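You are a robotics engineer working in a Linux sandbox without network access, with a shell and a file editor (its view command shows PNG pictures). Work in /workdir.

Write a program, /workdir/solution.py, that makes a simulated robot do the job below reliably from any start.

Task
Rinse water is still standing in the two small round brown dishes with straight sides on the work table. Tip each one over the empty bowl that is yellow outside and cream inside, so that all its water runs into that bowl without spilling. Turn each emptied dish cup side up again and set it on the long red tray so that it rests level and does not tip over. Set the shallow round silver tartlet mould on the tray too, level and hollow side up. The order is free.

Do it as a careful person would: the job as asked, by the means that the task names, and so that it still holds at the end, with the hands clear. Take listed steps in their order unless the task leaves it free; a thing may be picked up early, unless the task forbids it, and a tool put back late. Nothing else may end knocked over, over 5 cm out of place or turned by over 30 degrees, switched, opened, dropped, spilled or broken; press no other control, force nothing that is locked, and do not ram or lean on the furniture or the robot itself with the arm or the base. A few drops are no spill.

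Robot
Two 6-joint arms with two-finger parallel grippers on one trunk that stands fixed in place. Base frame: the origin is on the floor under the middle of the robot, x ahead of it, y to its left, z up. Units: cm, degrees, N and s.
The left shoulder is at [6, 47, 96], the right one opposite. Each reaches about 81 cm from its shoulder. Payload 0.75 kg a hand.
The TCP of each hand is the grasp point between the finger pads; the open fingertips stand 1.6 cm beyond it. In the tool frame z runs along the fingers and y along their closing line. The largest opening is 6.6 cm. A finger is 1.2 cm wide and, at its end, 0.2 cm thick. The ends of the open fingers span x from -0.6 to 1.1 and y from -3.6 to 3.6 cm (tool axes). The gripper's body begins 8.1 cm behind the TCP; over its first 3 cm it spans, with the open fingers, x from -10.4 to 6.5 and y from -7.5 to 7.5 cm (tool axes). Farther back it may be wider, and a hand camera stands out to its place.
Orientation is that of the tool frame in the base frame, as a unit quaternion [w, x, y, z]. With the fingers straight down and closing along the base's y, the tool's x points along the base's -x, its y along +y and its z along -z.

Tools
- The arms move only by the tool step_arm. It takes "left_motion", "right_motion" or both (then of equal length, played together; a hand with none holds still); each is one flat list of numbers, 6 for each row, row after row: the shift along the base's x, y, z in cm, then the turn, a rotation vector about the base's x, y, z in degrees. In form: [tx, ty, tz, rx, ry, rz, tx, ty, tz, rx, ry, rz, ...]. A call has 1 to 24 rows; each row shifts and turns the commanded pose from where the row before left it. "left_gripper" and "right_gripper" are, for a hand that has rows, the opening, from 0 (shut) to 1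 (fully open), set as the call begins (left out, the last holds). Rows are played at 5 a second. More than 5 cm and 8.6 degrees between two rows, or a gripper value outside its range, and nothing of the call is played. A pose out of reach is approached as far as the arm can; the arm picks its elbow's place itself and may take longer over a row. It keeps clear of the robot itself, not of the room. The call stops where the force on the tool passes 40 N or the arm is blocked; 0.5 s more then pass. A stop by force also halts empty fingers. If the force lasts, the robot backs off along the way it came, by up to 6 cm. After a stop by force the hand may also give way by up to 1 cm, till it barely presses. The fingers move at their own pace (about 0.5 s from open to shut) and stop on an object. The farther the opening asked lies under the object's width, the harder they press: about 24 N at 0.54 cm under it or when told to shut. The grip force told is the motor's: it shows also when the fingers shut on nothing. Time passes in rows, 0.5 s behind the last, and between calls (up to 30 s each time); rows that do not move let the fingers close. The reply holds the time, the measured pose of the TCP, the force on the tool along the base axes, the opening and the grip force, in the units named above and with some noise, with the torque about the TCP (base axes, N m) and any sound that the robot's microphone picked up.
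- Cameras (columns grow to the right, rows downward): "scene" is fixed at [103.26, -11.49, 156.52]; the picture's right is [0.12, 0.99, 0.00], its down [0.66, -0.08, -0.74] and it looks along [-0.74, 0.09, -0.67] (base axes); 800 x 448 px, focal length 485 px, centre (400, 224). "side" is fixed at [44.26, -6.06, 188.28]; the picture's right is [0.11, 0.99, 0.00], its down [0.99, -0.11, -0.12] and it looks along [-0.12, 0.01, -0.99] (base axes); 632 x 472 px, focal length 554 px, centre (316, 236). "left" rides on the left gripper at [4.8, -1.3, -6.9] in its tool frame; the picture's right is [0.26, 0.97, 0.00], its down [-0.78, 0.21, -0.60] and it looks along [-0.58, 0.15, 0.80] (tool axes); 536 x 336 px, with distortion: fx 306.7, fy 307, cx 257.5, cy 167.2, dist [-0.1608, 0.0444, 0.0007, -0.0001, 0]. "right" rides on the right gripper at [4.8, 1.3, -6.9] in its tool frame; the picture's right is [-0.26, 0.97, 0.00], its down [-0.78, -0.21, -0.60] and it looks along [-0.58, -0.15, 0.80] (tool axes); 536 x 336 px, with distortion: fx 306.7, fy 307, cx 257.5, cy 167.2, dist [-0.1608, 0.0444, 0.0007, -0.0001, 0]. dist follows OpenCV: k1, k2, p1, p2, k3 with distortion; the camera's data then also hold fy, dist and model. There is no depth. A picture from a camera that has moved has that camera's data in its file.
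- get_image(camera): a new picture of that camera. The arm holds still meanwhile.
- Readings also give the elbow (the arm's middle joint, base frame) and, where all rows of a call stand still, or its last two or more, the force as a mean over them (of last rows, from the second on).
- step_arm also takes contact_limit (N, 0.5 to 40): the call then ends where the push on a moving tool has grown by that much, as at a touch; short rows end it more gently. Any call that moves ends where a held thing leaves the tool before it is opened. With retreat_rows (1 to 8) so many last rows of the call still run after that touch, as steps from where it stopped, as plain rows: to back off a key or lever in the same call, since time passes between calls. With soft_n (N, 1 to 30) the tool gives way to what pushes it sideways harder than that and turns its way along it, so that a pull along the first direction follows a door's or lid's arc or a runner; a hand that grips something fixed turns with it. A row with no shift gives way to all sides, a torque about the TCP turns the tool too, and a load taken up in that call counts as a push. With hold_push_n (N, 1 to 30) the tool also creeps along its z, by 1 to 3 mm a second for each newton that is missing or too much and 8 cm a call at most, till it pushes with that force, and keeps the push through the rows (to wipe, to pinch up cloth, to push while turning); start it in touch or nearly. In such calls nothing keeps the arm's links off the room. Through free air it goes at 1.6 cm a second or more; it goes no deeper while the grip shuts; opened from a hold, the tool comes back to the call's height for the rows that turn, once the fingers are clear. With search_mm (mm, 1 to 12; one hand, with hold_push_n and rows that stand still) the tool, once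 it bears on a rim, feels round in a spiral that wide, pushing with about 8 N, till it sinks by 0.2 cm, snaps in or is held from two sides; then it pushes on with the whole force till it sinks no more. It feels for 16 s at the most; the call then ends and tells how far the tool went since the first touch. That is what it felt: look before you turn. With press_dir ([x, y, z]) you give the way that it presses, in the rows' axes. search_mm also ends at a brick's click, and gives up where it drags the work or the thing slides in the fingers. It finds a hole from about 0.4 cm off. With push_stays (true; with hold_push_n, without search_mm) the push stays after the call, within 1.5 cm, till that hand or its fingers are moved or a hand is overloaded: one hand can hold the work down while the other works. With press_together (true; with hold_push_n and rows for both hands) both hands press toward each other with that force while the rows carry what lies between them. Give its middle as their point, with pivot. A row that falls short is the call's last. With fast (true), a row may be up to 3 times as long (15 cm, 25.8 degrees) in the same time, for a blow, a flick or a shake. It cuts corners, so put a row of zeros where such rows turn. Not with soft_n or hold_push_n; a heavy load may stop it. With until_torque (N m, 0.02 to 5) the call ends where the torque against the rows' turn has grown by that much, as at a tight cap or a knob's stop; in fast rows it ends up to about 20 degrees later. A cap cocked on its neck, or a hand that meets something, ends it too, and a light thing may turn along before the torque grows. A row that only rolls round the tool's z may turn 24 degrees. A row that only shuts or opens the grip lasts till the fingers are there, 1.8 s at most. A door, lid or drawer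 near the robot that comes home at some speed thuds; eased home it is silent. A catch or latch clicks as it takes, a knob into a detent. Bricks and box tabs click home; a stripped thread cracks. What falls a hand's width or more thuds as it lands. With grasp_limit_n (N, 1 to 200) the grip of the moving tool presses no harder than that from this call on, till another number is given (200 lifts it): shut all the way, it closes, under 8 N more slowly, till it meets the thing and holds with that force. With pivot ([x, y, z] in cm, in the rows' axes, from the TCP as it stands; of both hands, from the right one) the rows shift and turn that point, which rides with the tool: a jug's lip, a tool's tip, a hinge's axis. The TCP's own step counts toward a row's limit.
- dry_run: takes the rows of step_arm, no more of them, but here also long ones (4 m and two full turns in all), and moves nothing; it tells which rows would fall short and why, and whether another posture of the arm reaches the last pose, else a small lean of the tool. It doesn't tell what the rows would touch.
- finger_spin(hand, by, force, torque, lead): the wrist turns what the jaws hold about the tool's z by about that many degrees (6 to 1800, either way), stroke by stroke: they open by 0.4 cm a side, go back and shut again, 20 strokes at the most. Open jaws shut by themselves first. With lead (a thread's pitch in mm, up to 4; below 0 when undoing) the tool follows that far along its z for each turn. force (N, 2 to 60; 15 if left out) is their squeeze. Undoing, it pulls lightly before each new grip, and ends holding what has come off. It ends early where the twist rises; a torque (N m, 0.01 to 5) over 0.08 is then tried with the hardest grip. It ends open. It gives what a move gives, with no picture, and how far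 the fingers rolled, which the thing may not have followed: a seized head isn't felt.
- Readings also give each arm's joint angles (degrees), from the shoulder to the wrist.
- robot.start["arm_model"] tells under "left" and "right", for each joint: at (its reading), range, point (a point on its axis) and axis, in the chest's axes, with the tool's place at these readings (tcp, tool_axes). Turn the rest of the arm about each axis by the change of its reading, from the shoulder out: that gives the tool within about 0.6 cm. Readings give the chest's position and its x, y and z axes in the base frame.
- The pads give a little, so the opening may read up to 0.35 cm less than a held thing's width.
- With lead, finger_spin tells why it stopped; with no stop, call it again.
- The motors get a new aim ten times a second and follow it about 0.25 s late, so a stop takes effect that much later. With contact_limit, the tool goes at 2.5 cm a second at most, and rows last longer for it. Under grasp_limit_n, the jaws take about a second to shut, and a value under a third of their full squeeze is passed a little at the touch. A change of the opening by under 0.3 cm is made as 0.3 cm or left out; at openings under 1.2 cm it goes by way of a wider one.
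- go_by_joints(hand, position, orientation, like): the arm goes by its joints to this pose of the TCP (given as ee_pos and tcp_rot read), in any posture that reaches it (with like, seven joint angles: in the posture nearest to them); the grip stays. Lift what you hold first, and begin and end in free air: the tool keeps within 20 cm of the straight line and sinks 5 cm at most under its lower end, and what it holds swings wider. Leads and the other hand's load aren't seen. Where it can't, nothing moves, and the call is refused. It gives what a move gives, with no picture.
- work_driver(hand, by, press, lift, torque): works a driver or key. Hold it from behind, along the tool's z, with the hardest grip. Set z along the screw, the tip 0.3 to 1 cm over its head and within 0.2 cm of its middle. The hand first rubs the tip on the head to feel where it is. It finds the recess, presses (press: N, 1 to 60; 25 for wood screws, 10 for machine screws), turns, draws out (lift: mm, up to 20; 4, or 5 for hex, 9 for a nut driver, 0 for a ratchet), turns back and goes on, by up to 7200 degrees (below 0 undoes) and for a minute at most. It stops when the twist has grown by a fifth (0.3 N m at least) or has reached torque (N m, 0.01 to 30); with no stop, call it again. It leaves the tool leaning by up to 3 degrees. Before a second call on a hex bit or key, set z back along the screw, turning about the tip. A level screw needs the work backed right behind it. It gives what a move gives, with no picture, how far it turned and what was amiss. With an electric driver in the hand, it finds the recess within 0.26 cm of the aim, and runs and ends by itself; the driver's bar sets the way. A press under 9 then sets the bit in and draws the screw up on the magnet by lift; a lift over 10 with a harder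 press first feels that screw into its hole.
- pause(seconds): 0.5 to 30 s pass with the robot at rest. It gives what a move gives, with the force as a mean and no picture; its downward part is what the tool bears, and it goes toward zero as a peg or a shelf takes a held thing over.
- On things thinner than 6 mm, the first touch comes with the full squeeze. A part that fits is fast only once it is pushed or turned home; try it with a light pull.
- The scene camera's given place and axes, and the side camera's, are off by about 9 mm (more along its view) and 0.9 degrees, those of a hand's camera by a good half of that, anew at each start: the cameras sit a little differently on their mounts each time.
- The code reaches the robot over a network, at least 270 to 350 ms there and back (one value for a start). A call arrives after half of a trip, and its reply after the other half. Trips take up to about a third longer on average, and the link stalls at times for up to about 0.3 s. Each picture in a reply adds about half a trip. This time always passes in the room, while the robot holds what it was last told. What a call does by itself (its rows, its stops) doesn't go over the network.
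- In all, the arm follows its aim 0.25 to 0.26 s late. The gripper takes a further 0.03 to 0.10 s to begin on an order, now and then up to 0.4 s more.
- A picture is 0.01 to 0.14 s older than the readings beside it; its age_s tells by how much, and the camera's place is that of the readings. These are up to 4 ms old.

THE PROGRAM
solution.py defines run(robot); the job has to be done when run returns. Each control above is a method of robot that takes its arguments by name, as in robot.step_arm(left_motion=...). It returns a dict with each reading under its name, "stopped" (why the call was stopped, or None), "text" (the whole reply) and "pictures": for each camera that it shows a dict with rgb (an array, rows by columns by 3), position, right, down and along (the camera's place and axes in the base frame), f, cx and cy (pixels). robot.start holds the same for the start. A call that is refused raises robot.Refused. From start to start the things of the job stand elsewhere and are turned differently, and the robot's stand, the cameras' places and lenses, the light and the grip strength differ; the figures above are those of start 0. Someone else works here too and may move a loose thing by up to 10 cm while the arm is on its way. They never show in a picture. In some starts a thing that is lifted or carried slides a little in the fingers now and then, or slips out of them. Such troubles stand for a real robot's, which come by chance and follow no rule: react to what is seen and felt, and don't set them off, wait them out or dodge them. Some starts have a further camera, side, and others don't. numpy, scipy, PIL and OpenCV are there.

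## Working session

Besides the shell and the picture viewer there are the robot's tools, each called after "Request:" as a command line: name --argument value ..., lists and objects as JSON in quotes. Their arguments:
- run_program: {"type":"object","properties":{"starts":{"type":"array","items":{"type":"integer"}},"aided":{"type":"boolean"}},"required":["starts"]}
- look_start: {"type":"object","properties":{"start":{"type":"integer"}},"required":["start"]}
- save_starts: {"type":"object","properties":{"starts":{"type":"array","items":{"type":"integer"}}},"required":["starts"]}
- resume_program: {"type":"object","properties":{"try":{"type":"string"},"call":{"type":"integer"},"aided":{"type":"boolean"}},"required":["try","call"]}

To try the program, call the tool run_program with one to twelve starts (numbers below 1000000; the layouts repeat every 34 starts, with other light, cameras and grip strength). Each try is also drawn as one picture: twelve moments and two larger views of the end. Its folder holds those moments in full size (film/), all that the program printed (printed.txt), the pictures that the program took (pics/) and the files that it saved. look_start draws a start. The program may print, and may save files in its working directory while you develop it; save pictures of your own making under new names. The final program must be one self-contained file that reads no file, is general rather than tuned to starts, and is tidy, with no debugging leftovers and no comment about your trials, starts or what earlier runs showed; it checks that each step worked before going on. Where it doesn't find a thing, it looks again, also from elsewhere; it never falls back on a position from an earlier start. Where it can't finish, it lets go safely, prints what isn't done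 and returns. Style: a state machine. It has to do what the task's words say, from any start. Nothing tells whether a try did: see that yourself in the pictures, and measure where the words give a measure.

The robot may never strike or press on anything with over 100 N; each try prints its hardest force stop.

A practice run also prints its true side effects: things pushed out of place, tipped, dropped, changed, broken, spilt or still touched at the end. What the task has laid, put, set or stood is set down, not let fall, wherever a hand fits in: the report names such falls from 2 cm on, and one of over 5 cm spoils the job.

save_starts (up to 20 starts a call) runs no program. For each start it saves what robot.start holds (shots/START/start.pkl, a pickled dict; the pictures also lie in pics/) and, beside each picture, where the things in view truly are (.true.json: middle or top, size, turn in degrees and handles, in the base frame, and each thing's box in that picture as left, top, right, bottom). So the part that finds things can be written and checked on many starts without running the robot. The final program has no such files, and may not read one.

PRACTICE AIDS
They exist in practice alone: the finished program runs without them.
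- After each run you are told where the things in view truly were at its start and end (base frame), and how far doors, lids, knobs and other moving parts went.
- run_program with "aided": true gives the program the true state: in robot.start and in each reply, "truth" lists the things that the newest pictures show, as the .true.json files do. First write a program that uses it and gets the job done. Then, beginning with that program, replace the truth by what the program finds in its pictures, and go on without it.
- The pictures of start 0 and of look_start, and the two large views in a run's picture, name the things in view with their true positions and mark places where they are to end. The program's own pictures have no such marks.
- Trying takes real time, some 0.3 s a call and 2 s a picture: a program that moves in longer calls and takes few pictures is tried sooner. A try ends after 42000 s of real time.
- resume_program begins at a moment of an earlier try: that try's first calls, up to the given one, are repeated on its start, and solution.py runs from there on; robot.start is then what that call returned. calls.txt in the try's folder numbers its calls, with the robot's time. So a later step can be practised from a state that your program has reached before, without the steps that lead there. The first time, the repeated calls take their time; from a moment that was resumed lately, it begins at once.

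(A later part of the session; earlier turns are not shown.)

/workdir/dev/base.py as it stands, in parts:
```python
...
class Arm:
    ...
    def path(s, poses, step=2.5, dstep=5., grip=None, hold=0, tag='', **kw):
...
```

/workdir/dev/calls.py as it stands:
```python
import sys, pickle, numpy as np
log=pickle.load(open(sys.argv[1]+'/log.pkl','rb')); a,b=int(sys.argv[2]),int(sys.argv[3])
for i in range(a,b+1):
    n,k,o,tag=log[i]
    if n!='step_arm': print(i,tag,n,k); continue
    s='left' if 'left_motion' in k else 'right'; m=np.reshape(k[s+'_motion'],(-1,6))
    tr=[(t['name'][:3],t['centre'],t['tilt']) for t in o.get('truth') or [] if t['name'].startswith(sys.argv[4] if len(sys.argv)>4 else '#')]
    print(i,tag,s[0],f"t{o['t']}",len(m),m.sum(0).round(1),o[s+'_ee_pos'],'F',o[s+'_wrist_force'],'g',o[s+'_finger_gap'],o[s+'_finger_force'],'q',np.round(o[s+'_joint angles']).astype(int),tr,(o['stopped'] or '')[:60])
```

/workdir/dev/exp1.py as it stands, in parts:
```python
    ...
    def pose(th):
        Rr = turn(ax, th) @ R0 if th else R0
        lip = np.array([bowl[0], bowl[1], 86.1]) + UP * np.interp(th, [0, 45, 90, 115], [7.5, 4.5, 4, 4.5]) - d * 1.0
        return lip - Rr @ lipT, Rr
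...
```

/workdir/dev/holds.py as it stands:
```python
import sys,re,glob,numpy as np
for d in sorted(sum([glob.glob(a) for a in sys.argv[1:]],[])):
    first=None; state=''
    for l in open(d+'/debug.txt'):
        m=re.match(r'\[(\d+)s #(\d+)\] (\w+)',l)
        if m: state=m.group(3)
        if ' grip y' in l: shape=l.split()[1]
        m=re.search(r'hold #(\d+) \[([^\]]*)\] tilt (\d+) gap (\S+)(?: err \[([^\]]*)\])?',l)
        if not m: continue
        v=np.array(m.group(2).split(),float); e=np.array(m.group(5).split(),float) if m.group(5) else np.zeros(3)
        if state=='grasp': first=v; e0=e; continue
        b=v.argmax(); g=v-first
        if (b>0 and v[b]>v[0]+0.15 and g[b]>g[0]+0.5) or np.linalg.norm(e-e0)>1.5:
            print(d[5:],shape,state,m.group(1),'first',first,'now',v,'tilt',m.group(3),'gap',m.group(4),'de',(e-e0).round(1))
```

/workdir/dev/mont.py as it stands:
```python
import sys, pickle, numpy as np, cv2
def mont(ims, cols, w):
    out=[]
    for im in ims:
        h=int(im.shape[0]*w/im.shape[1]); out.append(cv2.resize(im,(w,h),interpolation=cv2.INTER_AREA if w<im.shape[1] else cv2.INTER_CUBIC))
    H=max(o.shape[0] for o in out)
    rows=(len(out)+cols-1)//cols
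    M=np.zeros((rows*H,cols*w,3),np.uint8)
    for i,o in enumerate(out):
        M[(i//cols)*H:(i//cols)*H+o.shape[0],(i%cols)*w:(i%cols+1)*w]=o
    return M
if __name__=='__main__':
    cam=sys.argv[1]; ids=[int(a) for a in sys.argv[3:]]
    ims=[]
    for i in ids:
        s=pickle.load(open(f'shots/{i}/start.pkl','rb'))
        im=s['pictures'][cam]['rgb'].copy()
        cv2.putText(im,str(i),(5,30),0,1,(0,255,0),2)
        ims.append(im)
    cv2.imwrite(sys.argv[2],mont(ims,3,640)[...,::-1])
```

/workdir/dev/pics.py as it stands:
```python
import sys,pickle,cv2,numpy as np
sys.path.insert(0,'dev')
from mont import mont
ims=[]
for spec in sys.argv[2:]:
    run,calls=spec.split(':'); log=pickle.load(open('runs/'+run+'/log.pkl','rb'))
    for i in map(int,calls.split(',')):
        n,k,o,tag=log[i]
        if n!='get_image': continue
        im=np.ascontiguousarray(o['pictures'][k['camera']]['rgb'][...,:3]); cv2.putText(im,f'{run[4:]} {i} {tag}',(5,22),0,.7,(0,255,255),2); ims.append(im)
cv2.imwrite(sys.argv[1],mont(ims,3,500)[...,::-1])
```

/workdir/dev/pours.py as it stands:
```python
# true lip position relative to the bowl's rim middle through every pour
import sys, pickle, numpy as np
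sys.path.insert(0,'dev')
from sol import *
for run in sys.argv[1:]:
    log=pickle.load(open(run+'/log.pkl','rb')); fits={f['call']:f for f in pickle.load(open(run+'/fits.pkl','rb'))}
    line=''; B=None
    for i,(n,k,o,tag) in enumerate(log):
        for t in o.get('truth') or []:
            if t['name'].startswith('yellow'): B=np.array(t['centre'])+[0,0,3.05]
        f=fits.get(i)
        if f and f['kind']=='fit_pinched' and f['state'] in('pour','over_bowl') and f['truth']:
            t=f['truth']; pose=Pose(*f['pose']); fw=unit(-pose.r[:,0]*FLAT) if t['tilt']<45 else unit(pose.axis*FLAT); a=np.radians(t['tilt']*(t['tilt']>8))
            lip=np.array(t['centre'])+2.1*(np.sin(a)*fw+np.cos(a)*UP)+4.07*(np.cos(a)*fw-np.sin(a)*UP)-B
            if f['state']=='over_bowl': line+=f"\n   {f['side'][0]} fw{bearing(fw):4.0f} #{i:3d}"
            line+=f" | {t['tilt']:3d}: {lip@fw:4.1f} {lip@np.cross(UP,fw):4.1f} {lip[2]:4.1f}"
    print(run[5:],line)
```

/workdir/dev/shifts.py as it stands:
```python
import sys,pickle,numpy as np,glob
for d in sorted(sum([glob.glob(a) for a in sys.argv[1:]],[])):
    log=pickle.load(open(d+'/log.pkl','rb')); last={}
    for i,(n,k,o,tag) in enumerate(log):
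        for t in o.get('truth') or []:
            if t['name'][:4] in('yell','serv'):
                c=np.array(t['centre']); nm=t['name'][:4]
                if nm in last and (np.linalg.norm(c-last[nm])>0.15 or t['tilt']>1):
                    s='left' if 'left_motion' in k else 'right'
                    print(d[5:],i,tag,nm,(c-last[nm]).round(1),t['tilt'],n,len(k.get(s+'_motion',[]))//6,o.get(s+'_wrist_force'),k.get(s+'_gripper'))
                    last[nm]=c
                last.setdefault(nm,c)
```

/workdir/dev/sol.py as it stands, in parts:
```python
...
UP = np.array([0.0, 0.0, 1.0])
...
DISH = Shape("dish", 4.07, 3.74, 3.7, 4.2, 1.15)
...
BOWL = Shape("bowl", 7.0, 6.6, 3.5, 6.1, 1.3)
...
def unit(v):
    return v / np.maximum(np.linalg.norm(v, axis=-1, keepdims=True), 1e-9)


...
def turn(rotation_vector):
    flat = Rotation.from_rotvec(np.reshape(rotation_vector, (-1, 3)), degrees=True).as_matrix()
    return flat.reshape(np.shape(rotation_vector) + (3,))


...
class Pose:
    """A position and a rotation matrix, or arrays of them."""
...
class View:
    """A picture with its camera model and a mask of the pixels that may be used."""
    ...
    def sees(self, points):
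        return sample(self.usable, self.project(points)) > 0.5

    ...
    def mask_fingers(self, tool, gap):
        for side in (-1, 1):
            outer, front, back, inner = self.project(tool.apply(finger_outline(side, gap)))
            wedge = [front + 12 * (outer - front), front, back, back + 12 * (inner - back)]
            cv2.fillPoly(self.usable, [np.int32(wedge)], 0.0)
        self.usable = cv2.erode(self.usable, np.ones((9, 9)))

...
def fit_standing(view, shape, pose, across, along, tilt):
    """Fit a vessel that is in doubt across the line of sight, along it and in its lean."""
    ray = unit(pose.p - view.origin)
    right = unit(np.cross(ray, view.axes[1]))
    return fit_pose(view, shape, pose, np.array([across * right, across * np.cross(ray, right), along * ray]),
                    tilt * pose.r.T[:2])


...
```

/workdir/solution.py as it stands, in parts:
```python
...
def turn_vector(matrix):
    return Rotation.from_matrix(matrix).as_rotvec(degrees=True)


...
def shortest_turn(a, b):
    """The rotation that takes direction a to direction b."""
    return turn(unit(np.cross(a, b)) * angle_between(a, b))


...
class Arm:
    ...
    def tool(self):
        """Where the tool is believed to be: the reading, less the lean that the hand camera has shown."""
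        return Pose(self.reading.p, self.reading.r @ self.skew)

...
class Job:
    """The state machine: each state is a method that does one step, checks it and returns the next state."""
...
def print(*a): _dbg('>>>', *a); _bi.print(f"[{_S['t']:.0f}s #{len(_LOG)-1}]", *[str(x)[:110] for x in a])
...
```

```bash
cd /workdir; export OMP_NUM_THREADS=1 OPENBLAS_NUM_THREADS=1; python dev/calls.py runs/013_start309 90 116 ram; awk '/#8[0-9]\] plan/,/#13[0-9]\]/' runs/013_start309/debug.txt | cut -c1-230 | head -80; python dev/holds.py 'runs/013_*'; python dev/shifts.py 'runs/013_*'; python dev/pours.py runs/013_*
```

```text
90 approach r t161.0 8 [  0.5  -8.9  -7.9   4.6   2.4 -39.9] [27.52, -25.41, 92.11] F [7.4, 11.5, -0.1] g 6.6 0.1 q [ 52 -14   0 136 -16  40  42] [('ram', [53.6, 9.3, 82.5], 0), ('ram', [35.0, -23.7, 82.1], 0)] 
91 approach get_image {'camera': 'right'}
92 approach get_image {'camera': 'side'}
93 approach get_image {'camera': 'scene'}
94 line_up r t167.7 7 [ 3.7  3.3 -5.4  0.5  2.1  0. ] [30.93, -22.31, 87.26] F [-6.5, -6.3, 4.8] g 4.4 0.1 q [ 49   0   0 132 -16  29  42] [('ram', [53.6, 9.3, 82.5], 0), ('ram', [35.0, -23.7, 82.1], 0)] 
95 line_up get_image {'camera': 'right'}
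96 grasp r t170.9 8 [ 2.2  0.9 -4.2  0.   0.   0. ] [33.18, -21.58, 82.98] F [-8.6, -7.7, 4.6] g 4.4 0.0 q [ 47  10   0 130 -20  21  44] [('ram', [53.6, 9.3, 82.5], 0), ('ram', [35.0, -23.7, 82.1], 0)] 
97 grasp r t173.2 5 [0. 0. 0. 0. 0. 0.] [33.25, -21.55, 82.99] F [-6.7, -5.5, 4.3] g 0.68 26.7 q [ 47  10   0 130 -19  21  44] [('ram', [53.6, 9.3, 82.5], 0), ('ram', [35.0, -23.7, 82.2], 1)] 
98 grasp get_image {'camera': 'right'}
99 lift r t176.6 8 [0.  0.  4.2 0.  0.  0. ] [33.1, -21.76, 85.81] F [2.2, 0.0, -13.8] g 0.68 26.8 q [ 47   6   0 128 -14  29  38] [('ram', [53.6, 9.3, 82.5], 0), ('ram', [35.0, -24.1, 85.1], 2)] 
100 lift get_image {'camera': 'right'}
101 over_bowl r t179.9 13 [-3.3 16.5  6.5  0.   0.  40. ] [32.49, -17.02, 91.67] F [2.1, 2.8, 2.3] g 0.0 20.5 q [ 51   3   0 117  -6  40  24] [('ram', [53.6, 9.3, 82.5], 0), ('ram', [33.5, -19.2, 82.1], 0)] stopped in row 5 (right hand): the held thing left the tool;
102 recover r t182.1 5 [0. 0. 0. 0. 0. 0.] [32.47, -17.04, 91.65] F [0.7, 1.5, 1.0] g 4.37 0.0 q [ 51   3   0 118  -6  40  24] [('ram', [53.6, 9.3, 82.5], 0), ('ram', [33.5, -19.2, 82.1], 0)] 
103 recover r t184.6 8 [-1.7 -0.7  6.7  0.  -0.   0. ] [30.95, -17.84, 97.25] F [2.1, 1.2, -9.4] g 4.37 0.0 q [ 52  -4   0 113  -6  53  24] [('ram', [53.6, 9.3, 82.5], 0), ('ram', [33.5, -19.2, 82.1], 0)] 
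104 recover r t188.1 13 [ -7.2 -47.    9.7   6.6  21.4 -76.1] [23.78, -64.14, 108.3] F [-6.6, 7.4, -8.8] g 4.37 0.0 q [-49 -21   0 107   6  94  -2] [('ram', [53.6, 9.3, 82.5], 0), ('ram', [33.5, -19.2, 82.1], 0)] 
105 survey get_image {'camera': 'side'}
106 survey get_image {'camera': 'scene'}
107 approach r t196.0 22 [  7.9  36.3 -17.3  11.  -39.5 131.7] [31.15, -28.56, 90.92] F [-11.0, -4.7, 1.9] g 6.57 0.0 q [ 17  -4   0 132  40  53 -99] [('ram', [53.6, 9.3, 82.5], 0), ('ram', [33.5, -19.2, 82.1], 0)] 
108 approach get_image {'camera': 'right'}
109 approach r t200.3 7 [ 6.4  8.4  0.  -5.9  1.8 -0.1] [37.64, -20.21, 90.77] F [-9.9, -7.2, 1.3] g 6.57 0.1 q [ 28  12   0 109  31  55 -78] [('ram', [53.6, 9.3, 82.5], 0), ('ram', [33.5, -19.2, 82.1], 0)] 
110 approach get_image {'camera': 'right'}
111 approach r t204.5 7 [ -1.8 -10.1   6.2   0.   -0.    0. ] [36.34, -29.86, 96.22] F [13.4, 5.5, -2.3] g 6.57 0.0 q [ 15   0   0 114  29  68 -86] [('ram', [53.6, 9.3, 82.5], 0), ('ram', [33.5, -19.2, 82.1], 0)] 
112 approach get_image {'camera': 'right'}
113 recover r t211.7 20 [ -12.4  -34.5   11.2  -11.    39.5 -131.7] [23.79, -64.34, 108.23] F [-6.0, 9.8, -8.6] g 6.57 0.1 q [-50 -17   0 104   7  99  -1] [('ram', [53.6, 9.3, 82.5], 0), ('ram', [33.5, -19.2, 82.1], 0)] 
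114 survey get_image {'camera': 'side'}
115 survey get_image {'camera': 'scene'}
116 approach r t218.7 17 [  5.5  38.6 -15.9   7.8 -24.5 102.7] [28.8, -26.26, 92.38] F [-8.9, -6.8, 0.7] g 6.57 0.0 q [ 31  -8   0 129  22  53 -39] [('ram', [53.6, 9.3, 82.5], 0), ('ram', [33.5, -19.2, 82.1], 0)] 
[142s #85] plan
    right dish grip y [ 1.    0.   -0.07] z [-0.06 -0.37 -0.92]
[150s #86] sight_bowl
    measure #87 bowl m 0.89 [35.3 -7.6 86.3] moved [-0.7 -1.1 -0.6] tilt 2.7 skew [ 4.6  1.  -1.9] mount [-0.5  -0.27  0.48] 0.72 err [-0.2 -0.8  0.1]
[155s #90] approach
    measure #91 dish m 1.38 [ 34.1 -25.2  84.2] moved [-0.6 -1.1  0. ] tilt 1.2 skew [ 5.7 -0.7 -2.3] mount [-0.5  -0.27  0.48] 0.72 wet True err [-0.9 -1.5  0. ]
[161s #94] line_up
    fit_standing #95 m 2.03 d(tool) [-0.35  0.1  -0.29] dtilt 0.8 tilt 1 gap 4.4 err [-0.8 -1.4 -0.1] true [35.0, -23.7, 82.1] 0
[168s #96] grasp
      nudge [ 2.19  0.91 -4.16] -> z 82.98 lag [-0.41 -0.62  0.54] Fz 4.6
    hold #98 [2.  1.3 0.8 1.2 1.3 1.3] tilt 1 gap 0.68 err [-0.6 -1.5 -0.2] true [35.0, -23.7, 82.2] 1
[173s #99] lift
      nudge [0.   0.   4.24] -> z 85.81 lag [-0.49 -0.8  -0.87] Fz -13.8
    hold #100 [1.9 1.3 0.9 1.2 1.6 1.6] tilt 2 gap 0.68 err [-0.8 -1.3 -0.2] true [35.0, -24.1, 85.1] 2
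[177s #101] toward_bowl
[177s #101] over_bowl
   !! 101 stopped in row 5 (right hand): the held thing left the tool; the commanded pose is now the measured one ['stopped in row 5 (right hand): the held thing left the tool; the commanded pose is now the measured one']
>>> over_bowl: stopped in row 5 (right hand): the held thing left the tool; the commanded pose is now the measured one
[180s #102] recover
      nudge [-1.67 -0.67  6.66] -> z 97.25 lag [ 0.13 -0.15 -1.08] Fz -9.4
[188s #105] survey
    [('mould', [53.5, 21.9], 'placed'), ('bowl', [35.3, -7.6], ''), ('dish', [32.9, -20.2], 'wet'), ('dish', [54.0, 10.0], 'placed')] [53.4  3.2]
[188s #107] plan
    right dish grip y [ 1.    0.   -0.07] z [-0.06 -0.53 -0.85]
[188s #107] approach
>>> approach: the dish is not where it was seen
[204s #113] recover
[212s #114] survey
    [('mould', [53.5, 21.9], 'placed'), ('bowl', [35.3, -7.6], ''), ('dish', [32.9, -20.2], 'wet'), ('dish', [54.0, 10.0], 'placed')] [53.4  3.2]
[212s #116] plan
    right dish grip y [-1.    0.    0.07] z [-0.06  0.37 -0.92]
[212s #116] approach
    measure #125 dish m 1.41 [ 36.4 -16.4  84.2] moved [3.5 3.7 0. ] tilt 1.2 skew [  8.7 -10.7  -4.3] mount [-0.5  -0.27  0.48] 0.72 wet False err [2.9 2.8 0. ]
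[235s #128] plan
    right dish grip y [-1.    0.    0.07] z [-0.06  0.37 -0.92]
[235s #128] approach
    measure #129 dish m 1.02 [ 35.7 -17.4  85.3] moved [-0.7 -1.   1.1] tilt 1.6 skew [ 8.  -7.9 -3.6] mount [-0.5  -0.27  0.48] 0.72 wet True err [2.2 1.8 1.1]
[241s #132] line_up
013_start306 dish pour 113 first [2.1 1.9 1.1 0.8 1.2 1.3] now [2.3 2.2 1.8 1.4 1.  0.6] tilt 68 gap 0.31 de [-0.2 -1.1 -1.5]
013_start308 dish over_bowl 102 first [1.4 1.2 0.7 1.  1.2 1.2] now [1.1 0.5 0.3 1.1 1.2 1.4] tilt 1 gap 0.55 de [ 0.4 -1.8 -0.7]
013_start308 dish pour 110 first [1.4 1.2 0.7 1.  1.2 1.2] now [1.3 0.7 0.5 0.5 0.8 0.9] tilt 3 gap 0.53 de [ 0.3 -1.7 -0.7]
013_start308 dish over_tray 112 first [1.4 1.2 0.7 1.  1.2 1.2] now [1.3 1.2 1.  0.8 0.8 1. ] tilt 1 gap 0.53 de [-0.1 -1.4 -0.6]
013_start309 dish pour 64 first [1.5 1.  0.4 0.6 0.7 0.8] now [1.7 1.5 1.2 0.4 0.4 0.8] tilt 68 gap 0.62 de [ 1.6 -0.3  0.7]
013_start309 dish over_bowl 140 first [0.8 0.9 1.1 1.1 1.5 1.6] now [0.6 1.  0.9 1.7 1.9 1.9] tilt 1 gap 0.31 de [-0.4 -0.2  0.2]
013_start309 dish pour 144 first [0.8 0.9 1.1 1.1 1.5 1.6] now [0.8 1.  1.6 1.9 1.9 1.5] tilt 16 gap 0.31 de [-0.8 -0.6 -0.6]
013_start309 dish pour 146 first [0.8 0.9 1.1 1.1 1.5 1.6] now [0.6 0.9 0.9 0.7 0.7 0.5] tilt 67 gap 0.31 de [-0.6 -2.6 -2.4]
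013_start315 dish pour 59 first [1.5 1.2 0.8 0.7 0.7 0.8] now [1.9 1.6 1.  0.6 0.6 0.8] tilt 68 gap 0.66 de [ 1.5 -1.1  0.8]
013_start315 dish pour 101 first [2.4 2.1 0.8 0.5 1.  1.1] now [2.2 1.9 0.9 0.5 0.5 0.6] tilt 69 gap 0.4 de [-1.7  0.5 -0.8]
013_start335 dish lift 55 first [1.4 1.2 0.9 0.8 0.7 0.6] now [0.8 1.8 2.  2.1 1.1 0.9] tilt 2 gap 0.31 de [-0.4 -0.1  1.8]
013_start335 dish recover 56 first [1.4 1.2 0.9 0.8 0.7 0.6] now [0.5 1.8 2.  1.9 1.1 0.4] tilt 2 gap 0.31 de [-0.4 -0.1  1.8]
013_start335 dish pour 137 first [2.  1.3 0.7 0.8 0.9 1.1] now [2.  1.8 1.  0.5 0.5 0.6] tilt 69 gap 0.71 de [-0.7 -0.3 -1.5]
013_start337 mould over_tray 26 first [2.1 2.1 1.9 1.8 1.1 1.1] now [2.7 2.7 2.4 2.3 0.7 0.7] tilt 0 gap 0.14 de [ 0.1  1.5 -0.4]
013_start337 dish pour 72 first [1.5 1.3 0.5 0.5 0.6 0.6] now [1.8 1.6 1.2 0.6 0.6 0.6] tilt 68 gap 0.64 de [-1.8 -1.8 -0.1]
013_start337 dish over_tray 77 first [1.5 1.3 0.5 0.5 0.6 0.6] now [1.6 1.3 0.4 0.5 0.6 0.8] tilt 2 gap 0.64 de [-0.9 -0.8 -1. ]
013_start337 dish over_bowl 116 first [1.  0.8 0.7 0.9 0.9 0.9] now [0.7 0.7 0.7 1.1 1.2 1.1] tilt 1 gap 0.72 de [-0.1  0.   0. ]
013_start337 dish pour 120 first [1.  0.8 0.7 0.9 0.9 0.9] now [0.9 0.9 1.1 1.1 0.7 0.6] tilt 16 gap 0.72 de [-0.1 -0.3 -0.4]
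013_start337 dish pour 122 first [1.  0.8 0.7 0.9 0.9 0.9] now [1.3 1.2 0.4 0.4 0.6 0.9] tilt 68 gap 0.7 de [-1.3 -0.4 -2. ]
013_start338 mould over_tray 27 first [1.7 1.8 1.8 1.2 1.2 1.2] now [2.4 2.5 2.5 2.5 2.4 1.9] tilt 1 gap 0.16 de [0.5 0.  1.6]
013_start338 dish pour 113 first [1.9 1.7 1.2 1.  0.9 1.1] now [2.  2.  1.5 1.1 0.7 0.5] tilt 69 gap 0.52 de [-1.5  0.3 -0.7]
013_start339 dish over_tray 72 first [1.5 1.2 0.5 0.5 0.7 0.8] now [1.1 1.4 0.9 0.4 0.3 0.5] tilt 2 gap 0.49 de [-0.5 -0.2 -0.5]
013_start339 dish over_tray 113 first [1.9 1.5 0.9 0.5 0.9 1. ] now [1.3 1.5 1.3 0.7 0.5 0.5] tilt 2 gap 0.58 de [-0.7 -0.9 -0.6]
013_start306 37 place serv [-0.2  0.2  0. ] 0 step_arm 5 [2.8, -1.4, 0.9] 0.30303030303030304
013_start308 38 place serv [-0.1  0.2  0. ] 0 step_arm 5 [3.5, -2.6, 1.1] 0.30303030303030304
013_start308 39 place serv [-0.2  0.3  0. ] 0 step_arm 8 [17.8, -10.6, -6.6] None
013_start309 34 place serv [-0.1  0.2  0. ] 0 step_arm 5 [-3.0, 1.9, 0.2] 0.30303030303030304
013_start309 35 place serv [-0.2  0.1  0. ] 0 step_arm 8 [14.8, -7.9, -6.7] None
013_start335 36 place serv [-0.2  0.2  0. ] 0 step_arm 8 [13.0, -7.9, -5.5] None
013_start306 
   l fw  40 # 59 |   3:  2.1  0.3  8.5 |  13:  1.8  0.5  4.1 |  65:  1.8  0.9  1.5 |   3:  2.0  0.4  8.8
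   r fw -40 #107 |   1:  2.2 -0.6  9.2 |  17:  1.6 -0.5  4.6 |  73:  0.9  0.5  3.8 |   4:  2.2 -0.5  8.5
013_start307 
   r fw -29 # 59 |   2:  1.7 -0.9  7.2 |  14:  2.1 -0.7  5.6 |  66:  2.6 -1.1  2.2 |   2:  2.1 -0.9  7.2
   r fw -40 #102 |   3:  2.4 -0.6  8.4 |  18:  2.5 -0.7  4.4 |  69:  2.6 -0.8  1.8 |   3:  2.3 -0.7  8.4
013_start308 
   r fw -19 # 60 |   2: -0.2 -0.3  7.4 |  17:  0.1 -1.0  5.2 |  69: -0.1 -1.4  0.9 |   2:  0.0 -0.5  7.2
   r fw -30 #102 |   4: -0.0 -0.9  8.8 |  15:  0.4 -0.8  6.1 |  65:  0.6 -1.9  1.5 |   3: -0.1 -0.7  7.5
013_start309 
   l fw  30 # 58 |   3:  2.5  0.3  8.9 |  14:  2.1  0.2  5.7 |  66:  1.5  0.8  1.5 |   3:  2.6  0.4  7.0
   r fw 130 #140 |   2:  1.1  1.7  7.4 |  18:  1.2  1.0  5.2 |  69:  2.7 -0.2  3.6 |   1:  1.2  1.5  5.9
013_start310 
   l fw  40 # 58 |   2:  1.7  0.6  8.5 |  17:  1.1  0.5  3.8 |  70:  0.8 -0.1  2.5 |   1:  1.8  0.5  8.5
   r fw -40 #101 |   1:  2.9 -1.0  8.8 |  14:  2.8 -0.8  6.0 |  66:  2.7 -1.4  1.7 |   2:  3.1 -1.0  7.0
013_start311 
   l fw  30 # 56 |   3:  1.6  0.7  7.9 |  19:  1.3  0.1  4.7 |  71:  0.9  0.7  1.4 |   3:  1.6  0.6  6.0
   r fw -30 #107 |   2:  2.4 -0.9  9.5 |  14:  2.3 -0.4  6.5 |  65:  3.3 -0.6  2.7 |   2:  2.5 -0.8  7.7
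013_start315 
   l fw  40 # 54 |   4:  2.5  0.6  9.2 |  12:  2.2  0.7  4.3 |  64:  2.1  1.2  1.5 |   4:  2.5  0.6  9.2
   r fw -30 # 96 |   3:  2.1 -1.2  8.8 |  13:  2.3 -0.5  6.9 |  63:  3.9 -0.3  3.1 |   3:  2.1 -0.8  7.5
013_start335 
   l fw  40 # 84 |   5:  2.2 -0.1  8.9 |  11:  1.8  0.0  4.1 |  64:  2.3 -0.8  3.2 |  11:  2.3 -0.5  8.2
   r fw -30 #131 |   2:  1.4 -0.6  8.2 |  18:  1.1 -0.1  5.5 |  70:  1.5  0.2  2.6 |   2:  1.5 -0.5  7.0
013_start336 
   l fw  40 # 60 |   4:  1.4  0.2  8.7 |  13:  0.6  0.1  4.6 |  68: -0.2  0.0  2.5 |   3:  1.2  0.0  8.5
   r fw -40 #101 |   4:  2.3 -1.0  9.7 |  20:  1.9 -0.8  4.8 |  73:  1.3 -0.3  3.9 |   4:  2.1 -0.8  9.7
013_start337 
   l fw  40 # 66 |   3:  1.6  0.3  9.5 |  13:  1.9  0.1  5.8 |  61:  3.9  0.4  2.2 |   3:  1.7  0.3  9.5
   r fw -40 #116 |   2:  1.4 -1.0  8.9 |  17:  0.9 -0.7  5.2 |  69:  1.5  0.4  3.8 |   2:  1.3 -0.9  9.0
013_start338 
   r fw -19 # 60 |   2:  0.6 -1.0  7.5 |  13:  1.0 -1.1  6.3 |  64:  2.2 -0.9  2.9 |   3:  1.0 -0.9  7.5
   r fw -30 #107 |   5:  1.0 -1.8  8.5 |  20:  1.0 -1.0  5.9 |  70:  1.9 -1.0  2.5 |   6:  0.8 -1.5  7.2
013_start339 
   l fw  40 # 62 |   9:  2.4  0.2  8.5 |  14:  2.0  0.1  5.6 |  63:  3.0  0.4  2.1 |   9:  2.3  0.2  8.2
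   r fw -39 #103 |   4:  2.5 -0.9  9.2 |  13:  2.2 -0.8  6.3 |  64:  2.4 -1.5  1.4 |   6:  2.5 -0.9  7.9
```

```bash
cd /workdir && export OMP_NUM_THREADS=1 OPENBLAS_NUM_THREADS=1; python dev/calls.py runs/013_start309 116 142 ram | cut -c1-260; sed -n '/#128\] approach/,$p' runs/013_start309/debug.txt | cut -c1-200 | head -60; python dev/pics.py view/a.jpg 013_start309:87,91,108,110,112,117,119,121,123,125,129,133
```

```text
116 approach r t218.7 17 [  5.5  38.6 -15.9   7.8 -24.5 102.7] [28.8, -26.26, 92.38] F [-8.9, -6.8, 0.7] g 6.57 0.0 q [ 31  -8   0 129  22  53 -39] [('ram', [53.6, 9.3, 82.5], 0), ('ram', [33.5, -19.2, 82.1], 0)] 
117 approach get_image {'camera': 'right'}
118 approach r t222.4 5 [ 5.7  5.4  0.  -2.6  2.1 -0. ] [34.75, -20.68, 92.25] F [-11.0, -7.6, -2.5] g 6.57 0.0 q [ 34   7   0 110  20  58 -33] [('ram', [53.6, 9.3, 82.5], 0), ('ram', [33.5, -19.2, 82.1], 0)] 
119 approach get_image {'camera': 'right'}
120 approach r t226.7 6 [-5.2 -7.3  8.  -0.  -0.  -0. ] [30.0, -27.54, 99.74] F [12.3, 8.7, -0.7] g 6.57 0.1 q [ 28 -11   0 116  18  72 -34] [('ram', [53.6, 9.3, 82.5], 0), ('ram', [33.5, -19.2, 82.1], 0)] 
121 approach get_image {'camera': 'right'}
122 approach r t231.0 7 [ 4.8  9.1 -8.  -0.8 -0.4 -0. ] [34.33, -19.1, 92.22] F [-10.6, -9.0, 0.2] g 6.57 0.1 q [ 37   9   0 108  18  58 -29] [('ram', [53.6, 9.3, 82.5], 0), ('ram', [33.5, -19.2, 82.1], 0)] 
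123 approach get_image {'camera': 'right'}
124 approach r t234.7 4 [-3.3 -3.5  0.6  0.6 -0.4  0. ] [31.16, -22.13, 92.06] F [13.0, 9.5, -1.2] g 6.57 0.2 q [ 36   2   0 117  18  57 -31] [('ram', [53.6, 9.3, 82.5], 0), ('ram', [33.5, -19.2, 82.1], 0)] 
125 approach get_image {'camera': 'right'}
126 approach get_image {'camera': 'side'}
127 approach get_image {'camera': 'scene'}
128 approach r t241.2 4 [  0.4   0.7  -0.6   0.3   2.3 -10. ] [31.67, -21.65, 92.17] F [5.0, 2.3, 3.8] g 6.57 0.0 q [ 36   2   0 118  19  54 -22] [('ram', [53.6, 9.3, 82.5], 0), ('ram', [33.5, -19.2, 82.1], 0)] 
129 approach get_image {'camera': 'right'}
130 approach get_image {'camera': 'side'}
131 approach get_image {'camera': 'scene'}
132 line_up r t248.1 8 [ 6.3  0.5 -4.   1.6 -2.6  0. ] [37.66, -21.36, 88.27] F [-11.0, -8.4, 2.2] g 4.37 0.1 q [ 31  13   0 112  22  48 -30] [('ram', [53.6, 9.3, 82.5], 0), ('ram', [33.5, -19.2, 82.1], 0)] 
133 line_up get_image {'camera': 'right'}
134 grasp r t251.6 9 [ 0.8  1.5 -4.6  0.   0.   0. ] [38.43, -19.9, 83.71] F [-9.8, -7.6, 3.8] g 4.37 0.0 q [ 32  20   0 111  25  42 -32] [('ram', [53.6, 9.3, 82.5], 0), ('ram', [33.5, -19.2, 82.1], 0)] 
135 grasp r t253.7 5 [0. 0. 0. 0. 0. 0.] [38.47, -19.73, 83.73] F [-12.1, -6.4, 3.5] g 0.31 26.9 q [ 32  20   0 110  25  42 -32] [('ram', [53.6, 9.3, 82.5], 0), ('ram', [34.7, -18.3, 82.2], 1)] 
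136 grasp get_image {'camera': 'right'}
137 lift r t257.0 8 [0.  0.  4.1 0.  0.  0. ] [38.2, -19.99, 85.87] F [0.6, -0.2, -12.6] g 0.31 27.1 q [ 32  18   0 108  22  48 -28] [('ram', [53.6, 9.3, 82.5], 0), ('ram', [34.6, -18.7, 84.3], 2)] 
138 lift get_image {'camera': 'right'}
139 over_bowl r t260.5 9 [  0.5   7.6   5.8  -0.   -0.  -10. ] [39.07, -12.31, 93.16] F [-12.1, -11.5, -3.2] g 0.31 27.6 q [41 18  0 93 14 56 -3] [('ram', [53.6, 9.3, 82.5], 0), ('ram', [36.1, -10.2, 91.4], 2)] 
140 over_bowl get_image {'camera': 'right'}
141 over_bowl get_image {'camera': 'side'}
142 over_bowl get_image {'camera': 'scene'}
[235s #128] approach
    measure #129 dish m 1.02 [ 35.7 -17.4  85.3] moved [-0.7 -1.   1.1] tilt 1.6 skew [ 8.  -7.9 -3.6] mount [-0.5  -0.27  0.48] 0.72 wet True err [2.2 1.8 1.1]
[241s #132] line_up
    fit_standing #133 m 1.70 d(tool) [0.56 0.09 0.48] dtilt 2.1 tilt 2 gap 4.37 err [1.8 1.7 0.5] true [33.5, -19.2, 82.1] 0
[248s #134] grasp
      nudge [ 0.78  1.49 -4.64] -> z 83.71 lag [-0.31 -0.32  0.19] Fz 3.8
    hold #136 [0.8 0.9 1.1 1.1 1.5 1.6] tilt 1 gap 0.31 err [0.7 0.9 0.4] true [34.7, -18.3, 82.2] 1
[254s #137] lift
      nudge [0.   0.   4.11] -> z 85.87 lag [-0.54 -0.41 -1.76] Fz -12.6
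    hold #138 [0.7 0.8 1.1 1.2 1.3 1.5] tilt 3 gap 0.31 err [0.5 0.9 0.5] true [34.6, -18.6, 84.3] 2
[257s #139] toward_bowl
[257s #139] over_bowl
    hold #140 [0.6 1.  0.9 1.7 1.9 1.9] tilt 1 gap 0.31 err [0.3 0.7 0.6] true [36.1, -10.2, 91.4] 2
[260s #143] pour
    hold #144 [0.8 1.  1.6 1.9 1.9 1.5] tilt 16 gap 0.31 err [-0.1  0.3 -0.2] true [36.9, -10.0, 90.6] 18
    hold #146 [0.6 0.9 0.9 0.7 0.7 0.5] tilt 67 gap 0.31 err [ 0.1 -1.7 -2. ] true [36.1, -7.2, 92.8] 69
    hold #149 [0.7 0.8 0.8 1.4 1.5 1.7] tilt 2 gap 0.31 err [0.3 0.7 0.6] true [36.2, -9.9, 89.9] 1
[283s #150] over_tray
    hold #151 [0.7 0.8 0.6 0.8 0.9 1. ] tilt 1 gap 0.31 err [ 0.6 -0.   0.3] true [52.3, -7.9, 85.1] 5
[287s #154] place
      nudge [ 0.27 -0.02 -1.7 ] -> z 84.95 lag [-0.16  0.03 -0.01] Fz 4.7
      nudge [-0.  -0.  -0.3] -> z 84.46 lag [-0.18  0.04 -0.2 ] Fz 3.7
      nudge [-0.  -0.  -0.3] -> z 84.32 lag [-0.14  0.04 -0.04] Fz 5.7
      nudge [-0.  -0.  -0.3] -> z 84.24 lag [-0.04  0.08  0.18] Fz 9.0
      nudge [0.   0.   0.58] -> z 84.22 lag [-0.04  0.04 -0.42] Fz 2.3
      nudge [-1.87 -0.64  6.16] -> z 88.42 lag [-0.07 -0.14 -2.38] Fz -4.2
[303s #162] inspect
    measure #163 dish m 1.40 [53.  -9.  85.3] moved [-0.7 -1.2  0.7] tilt 1.6 skew [ 7.6 -5.  -3.1] mount [-0.5  -0.27  0.48] 0.72 wet False err [ 0.  -1.3  0.7]
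[305s #164] survey
    [('mould', [53.5, 21.9], 'placed'), ('bowl', [35.3, -7.6], ''), ('dish', [53.0, -9.0], 'placed'), ('dish', [54.0, 10.0], 'placed')] [53.5  3.2]
[305s #166] clear_hands
[313s #167] survey
    [('mould', [53.5, 21.9], 'placed'), ('bowl', [35.3, -7.6], ''), ('dish', [53.0, -9.0], 'placed'), ('dish', [54.0, 10.0], 'placed')] [53.4  3.2]
>>> Done: both dishes are emptied and on the tray with the mould.
```

View /workdir/view/a.jpg

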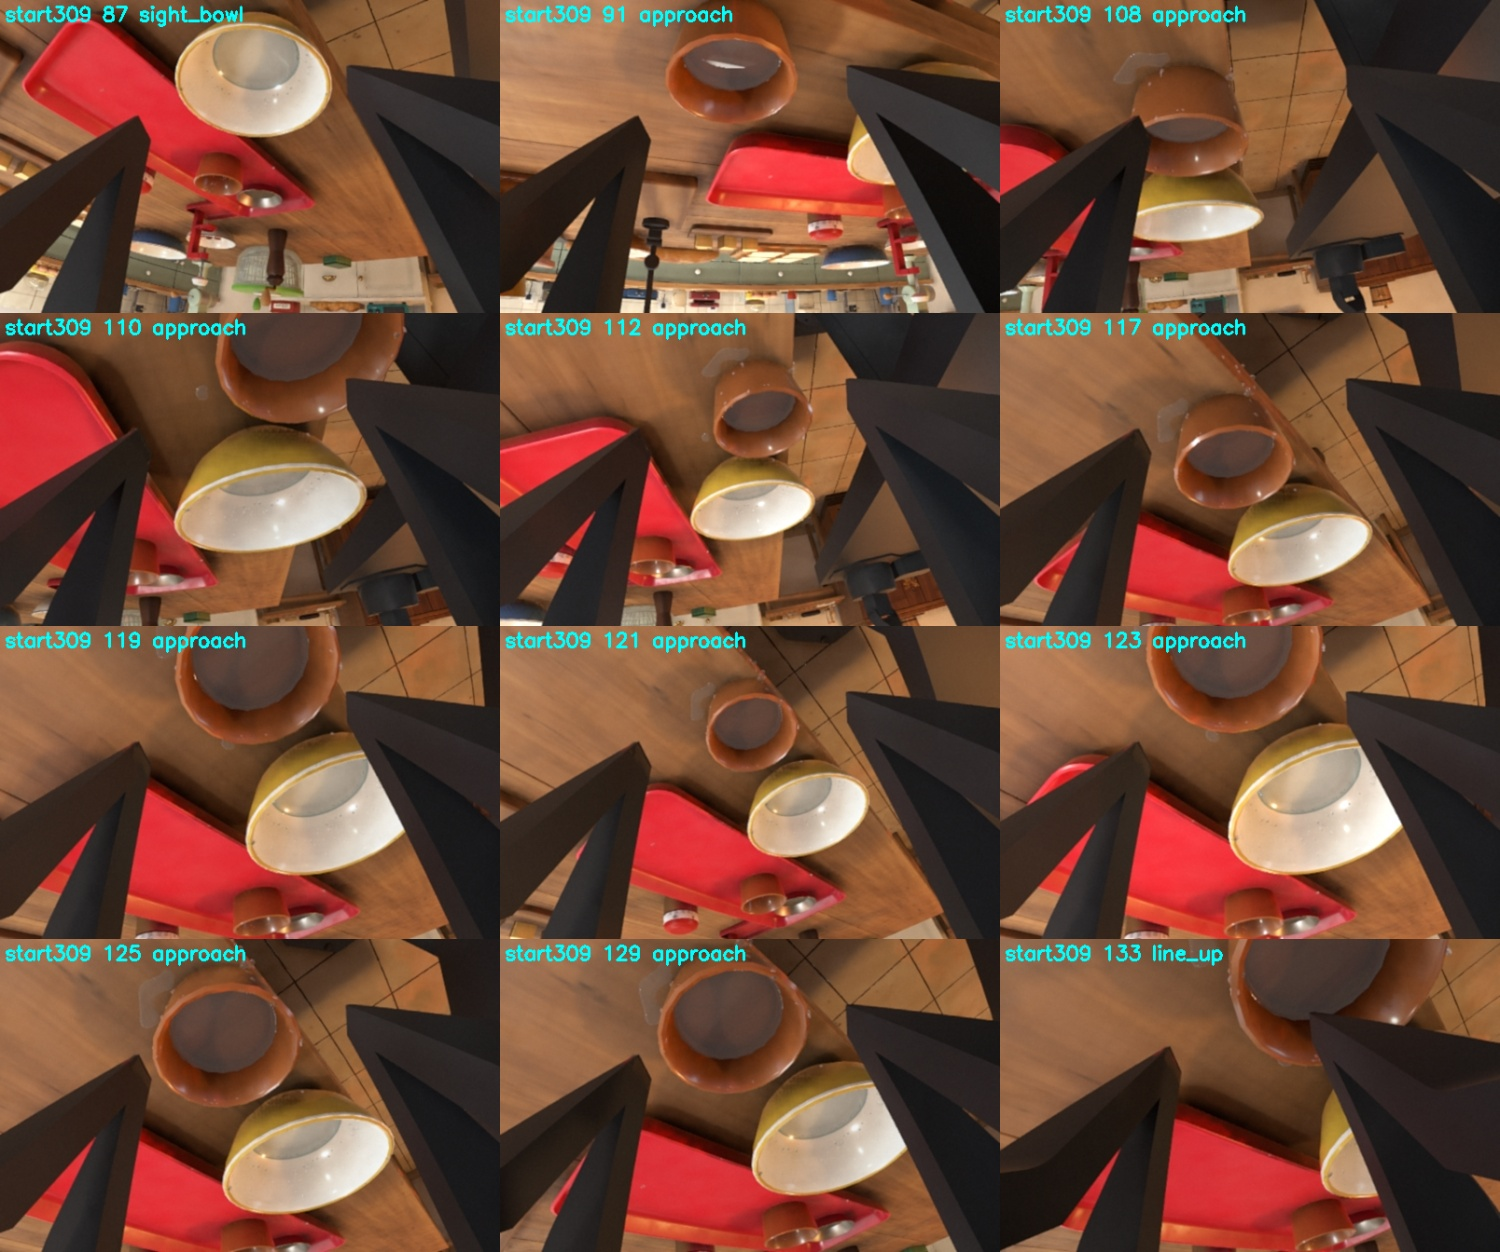

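```bash
cd /workdir && export OMP_NUM_THREADS=1 OPENBLAS_NUM_THREADS=1; cat > dev/replay.py <<'E'
# replay a logged try through the solution.py that ran, printing every close-up search
import sys,pickle,importlib.util,numpy as np
run=sys.argv[1]; a,b=int(sys.argv[2]),int(sys.argv[3])
spec=importlib.util.spec_from_file_location('old',run+'/solution.py'); S=importlib.util.module_from_spec(spec); sys.modules['old']=S; spec.loader.exec_module(S)
log=pickle.load(open(run+'/log.pkl','rb'))
class R:
    Refused=KeyError; start=log[0][2]; i=0
    def __getattr__(s,n):
        def g(**k):
            R.i+=1; assert log[R.i][0]==n
            if R.i>b: sys.exit()
            return log[R.i][2]
        return g
r=R()
if not any(e[1].get('camera')=='side' for e in log[1:5]): r.start=dict(r.start,pictures={k:v for k,v in r.start['pictures'].items() if k!='side'})
fv=S.find_vessels
def f(view,shapes=(S.BOWL,S.MOULD,S.DISH),close=False):
    out=fv(view,shapes,close)
    if close and R.i>=a:
        print(R.i,[(s.shape.name,s.pose.p.round(1),S.turn_vector(S.shortest_turn(S.UP,s.pose.axis)).round(1),round(s.match,2)) for s in out],'skew',[S.turn_vector(x.skew).round(1) for x in job.arms if x is job.arm],'base',S.turn_vector(job.arm.tool.r@job.arm.reading.r.T).round(1))
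    return out
S.find_vessels=f
job=S.Job(r); job.run()
E
python dev/replay.py runs/013_start309 80 165
```

```text
82 [('dish', array([54.1,  9.9, 85.4]), array([-0.9, -1.7,  0. ]), 2.43), ('dish', array([ 69. , -14.8,  84.2]), array([ 1.8, -0.2,  0. ]), 1.18)] skew [array([-3.1, -0.1,  1.6])] base [ 2.5 -2.3  0.2]
87 [('bowl', array([34.4, -6.8, 86.3]), array([5.2, 5.8, 0. ]), 2.94)] skew [array([0., 0., 0.])] base [0. 0. 0.]
91 [('dish', array([ 33.8, -25.2,  83.5]), array([0.7, 3.2, 0. ]), 2.21)] skew [array([ 4.6,  1. , -1.9])] base [-5.  -0.8  0.1]
[0s #-1] over_bowl: stopped in row 5 (right hand): the held thing left the tool; the commanded pose is now the measured
108 [('dish', array([ 39. , -12.6,  81.8]), array([-9. ,  2.7,  0. ]), 1.77)] skew [array([ 5.7, -0.7, -2.3])] base [ 0.8 -6.  -1.1]
110 [] skew [array([ 7.3, -6.6, -3.3])] base [ 6.7 -7.9 -0.8]
112 [('dish', array([ 37.2, -10.9,  83.4]), array([-2.7, -4.4,  0. ]), 1.9)] skew [array([ 7.3, -6.6, -3.3])] base [ 6.6 -7.9 -0.9]
[0s #-1] approach: the dish is not where it was seen
117 [('dish', array([ 38.2, -15.2,  82. ]), array([-4. ,  3.2,  0. ]), 1.96)] skew [array([ 7.3, -6.6, -3.3])] base [  1.7 -10.2  -0.2]
119 [] skew [array([ 7.6, -9.9, -3.9])] base [  4.3 -12.3  -0.1]
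121 [('dish', array([ 38.4, -13.1,  82.6]), array([-1.2, -0.6,  0. ]), 1.99)] skew [array([ 7.6, -9.9, -3.9])] base [  4.3 -12.3  -0.1]
123 [('dish', array([ 35. , -16.3,  84.8]), array([ 0.9, -0.6,  0. ]), 1.87)] skew [array([  6.8, -10.4,  -3.7])] base [  5.1 -11.9   0.1]
125 [('dish', array([ 36. , -16.4,  82.5]), array([0.2, 3.5, 0. ]), 1.92)] skew [array([ 6.8, -9.7, -3.6])] base [  4.6 -11.5   0.1]
129 [('dish', array([ 36. , -17.2,  85.6]), array([ 2.4, -3.9,  0. ]), 1.42)] skew [array([  8.7, -10.7,  -4.3])] base [  2.  -14.4  -0. ]
163 [('dish', array([53.3, -9. , 85.6]), array([-0.1, -4.6,  0. ]), 2.48), ('dish', array([ 61.4, -14.8,  83.9]), array([0.8, 5.9, 0. ]), 1.45)] skew [array([ 8. , -7.9, -3.6])] base [-7.3 -9.3  0.3]
```

```bash
cd /workdir && export OMP_NUM_THREADS=1 OPENBLAS_NUM_THREADS=1; cat > dev/t2.py <<'E'
import sys,pickle,numpy as np,time
sys.path.insert(0,'dev')
from sol import *
run='runs/013_start309'; log=pickle.load(open(run+'/log.pkl','rb'))
mount=np.array([-0.5,-0.27,0.48])
def rd(o,s):
    w,x,y,z=o[s+'_tcp_rot']; return Pose(np.array(o[s+'_ee_pos'],float),Rotation.from_quat([x,y,z,w]).as_matrix())
for i in (87,91,108,112,117,121,125,129,163):
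    o=log[i-1][2]; R=rd(o,'right'); v=View(log[i][2]['pictures']['right'],R.r@mount); v.mask_fingers(R,6.6)
    for shape,true in ((DISH,[33.5,-19.2,84.2] if 100<i<160 else [35,-23.7,84.2] if i<100 else [53,-7.7,84.6]),(BOWL,[35.5,-6.8,86.1])):
        res=[]
        for a,b in product((-6,0,6),(-6,0,6)):
            T=Pose(R.p,turn([a,b,0.]))@Pose(-R.p)
            pose=T@Pose(np.array(true))
            if not v.sees(pose.p[None])[0]: continue
            for _ in range(2): pose,m=fit_standing(v,shape,pose,1.0,1.3,3.5)
            res.append((m,pose))
        if res:
            m,pose=max(res,key=lambda r:r[0]); print(i,shape.name,round(m,2),'err',(pose.p-true).round(1),'lean',turn_vector(shortest_turn(UP,pose.axis)).round(1),'ray',unit(pose.p-v.origin).round(2),round(np.linalg.norm(pose.p-v.origin),1),np.round(o['right_joint angles']).astype(int),np.round(sorted([r[0] for r in res]),1),flush=True)
E
python dev/t2.py
```

```text
87 bowl 2.96 err [-1.1 -0.1  0.3] lean [6.  6.5 0. ] ray [ 0.44  0.57 -0.7 ] 26.3 [ 56 -11   0 116  -1  53  -4] [3. 3. 3. 3. 3. 3. 3. 3. 3.]
91 dish 2.21 err [-1.4 -0.7 -0.7] lean [5.8 4.  0. ] ray [ 0.68  0.13 -0.72] 18.2 [ 52 -14   0 136 -16  40  42] [1.9 2.2 2.2 2.2 2.2 2.2 2.2 2.2 2.2]
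108 dish 1.97 err [2.3 0.1 1.9] lean [6.2 1.9 0. ] ray [ 0.28  0.86 -0.43] 19.2 [ 17  -4   0 132  40  53 -99] [0.9 0.9 1.2 1.2 1.9 1.9 1.9 2.  2. ]
108 bowl 2.81 err [4.5 0.5 2.5] lean [5.1 0.8 0. ] ray [ 0.31  0.93 -0.18] 31.3 [ 17  -4   0 132  40  53 -99] [0.8 0.8 0.8 0.8 0.8 2.7 2.7 2.7 2.8]
112 dish 1.86 err [ 1.8  5.5 -1.9] lean [-10.8   0.1   0. ] ray [-0.02  0.78 -0.62] 29.1 [ 15   0   0 114  29  68 -86] [0.6 0.6 1.7 1.7 1.8 1.8 1.9 1.9 1.9]
112 bowl 2.85 err [3.5 0.8 3.5] lean [7.1 2.3 0. ] ray [ 0.1   0.94 -0.33] 32.5 [ 15   0   0 114  29  68 -86] [0.6 0.6 0.7 1.  1.  1.  2.8 2.9 2.9]
117 dish 2.18 err [0.8 0.3 1.2] lean [7.2 3.5 0. ] ray [ 0.43  0.64 -0.63] 19.4 [ 31  -8   0 129  22  53 -39] [1.5 1.5 1.9 2.2 2.2 2.2 2.2 2.2 2.2]
117 bowl 2.96 err [ 2.6 -0.6  2. ] lean [6.8 3.4 0. ] ray [ 0.43  0.84 -0.34] 28.5 [ 31  -8   0 129  22  53 -39] [0.9 1.  1.  3.  3.  3.  3.  3.  3. ]
121 dish 2.14 err [-0.1  1.5  2. ] lean [7.1 4.9 0. ] ray [ 0.24  0.59 -0.77] 24.9 [ 28 -11   0 116  18  72 -34] [1.7 1.7 1.9 2.  2.1 2.1 2.1 2.1 2.1]
121 bowl 2.76 err [1.5 0.9 2.7] lean [7.6 3.9 0. ] ray [ 0.3   0.81 -0.51] 32.7 [ 28 -11   0 116  18  72 -34] [1.6 2.7 2.7 2.7 2.7 2.8 2.8 2.8 2.8]
125 dish 2.25 err [-0.1  0.6  1.1] lean [7.  4.5 0. ] ray [ 0.32  0.53 -0.79] 15.7 [ 36   2   0 117  18  57 -31] [1.6 1.7 1.7 1.9 2.1 2.1 2.1 2.2 2.2]
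125 bowl 3.06 err [ 1.9 -0.2  1.7] lean [6.7 3.7 0. ] ray [ 0.37  0.83 -0.42] 24.0 [ 36   2   0 117  18  57 -31] [1.4 3.  3.1 3.1 3.1 3.1 3.1 3.1 3.1]
129 dish 2.2 err [-0.2  0.6  1.3] lean [6.6 5.9 0. ] ray [ 0.33  0.48 -0.81] 15.2 [ 36   2   0 118  19  54 -22] [1.7 1.8 1.8 2.1 2.1 2.1 2.1 2.2 2.2]
129 bowl 3.04 err [2.6 0.7 1.1] lean [8.6 3.4 0. ] ray [ 0.4   0.81 -0.43] 24.5 [ 36   2   0 118  19  54 -22] [1.5 2.9 3.  3.  3.  3.  3.  3.  3. ]
163 dish 2.49 err [-0.6 -0.7  0.1] lean [7.6 4.6 0. ] ray [ 0.71  0.09 -0.7 ] 15.9 [42 33  0 74  3 57 34] [2.5 2.5 2.5 2.5 2.5 2.5 2.5 2.5 2.5]
```

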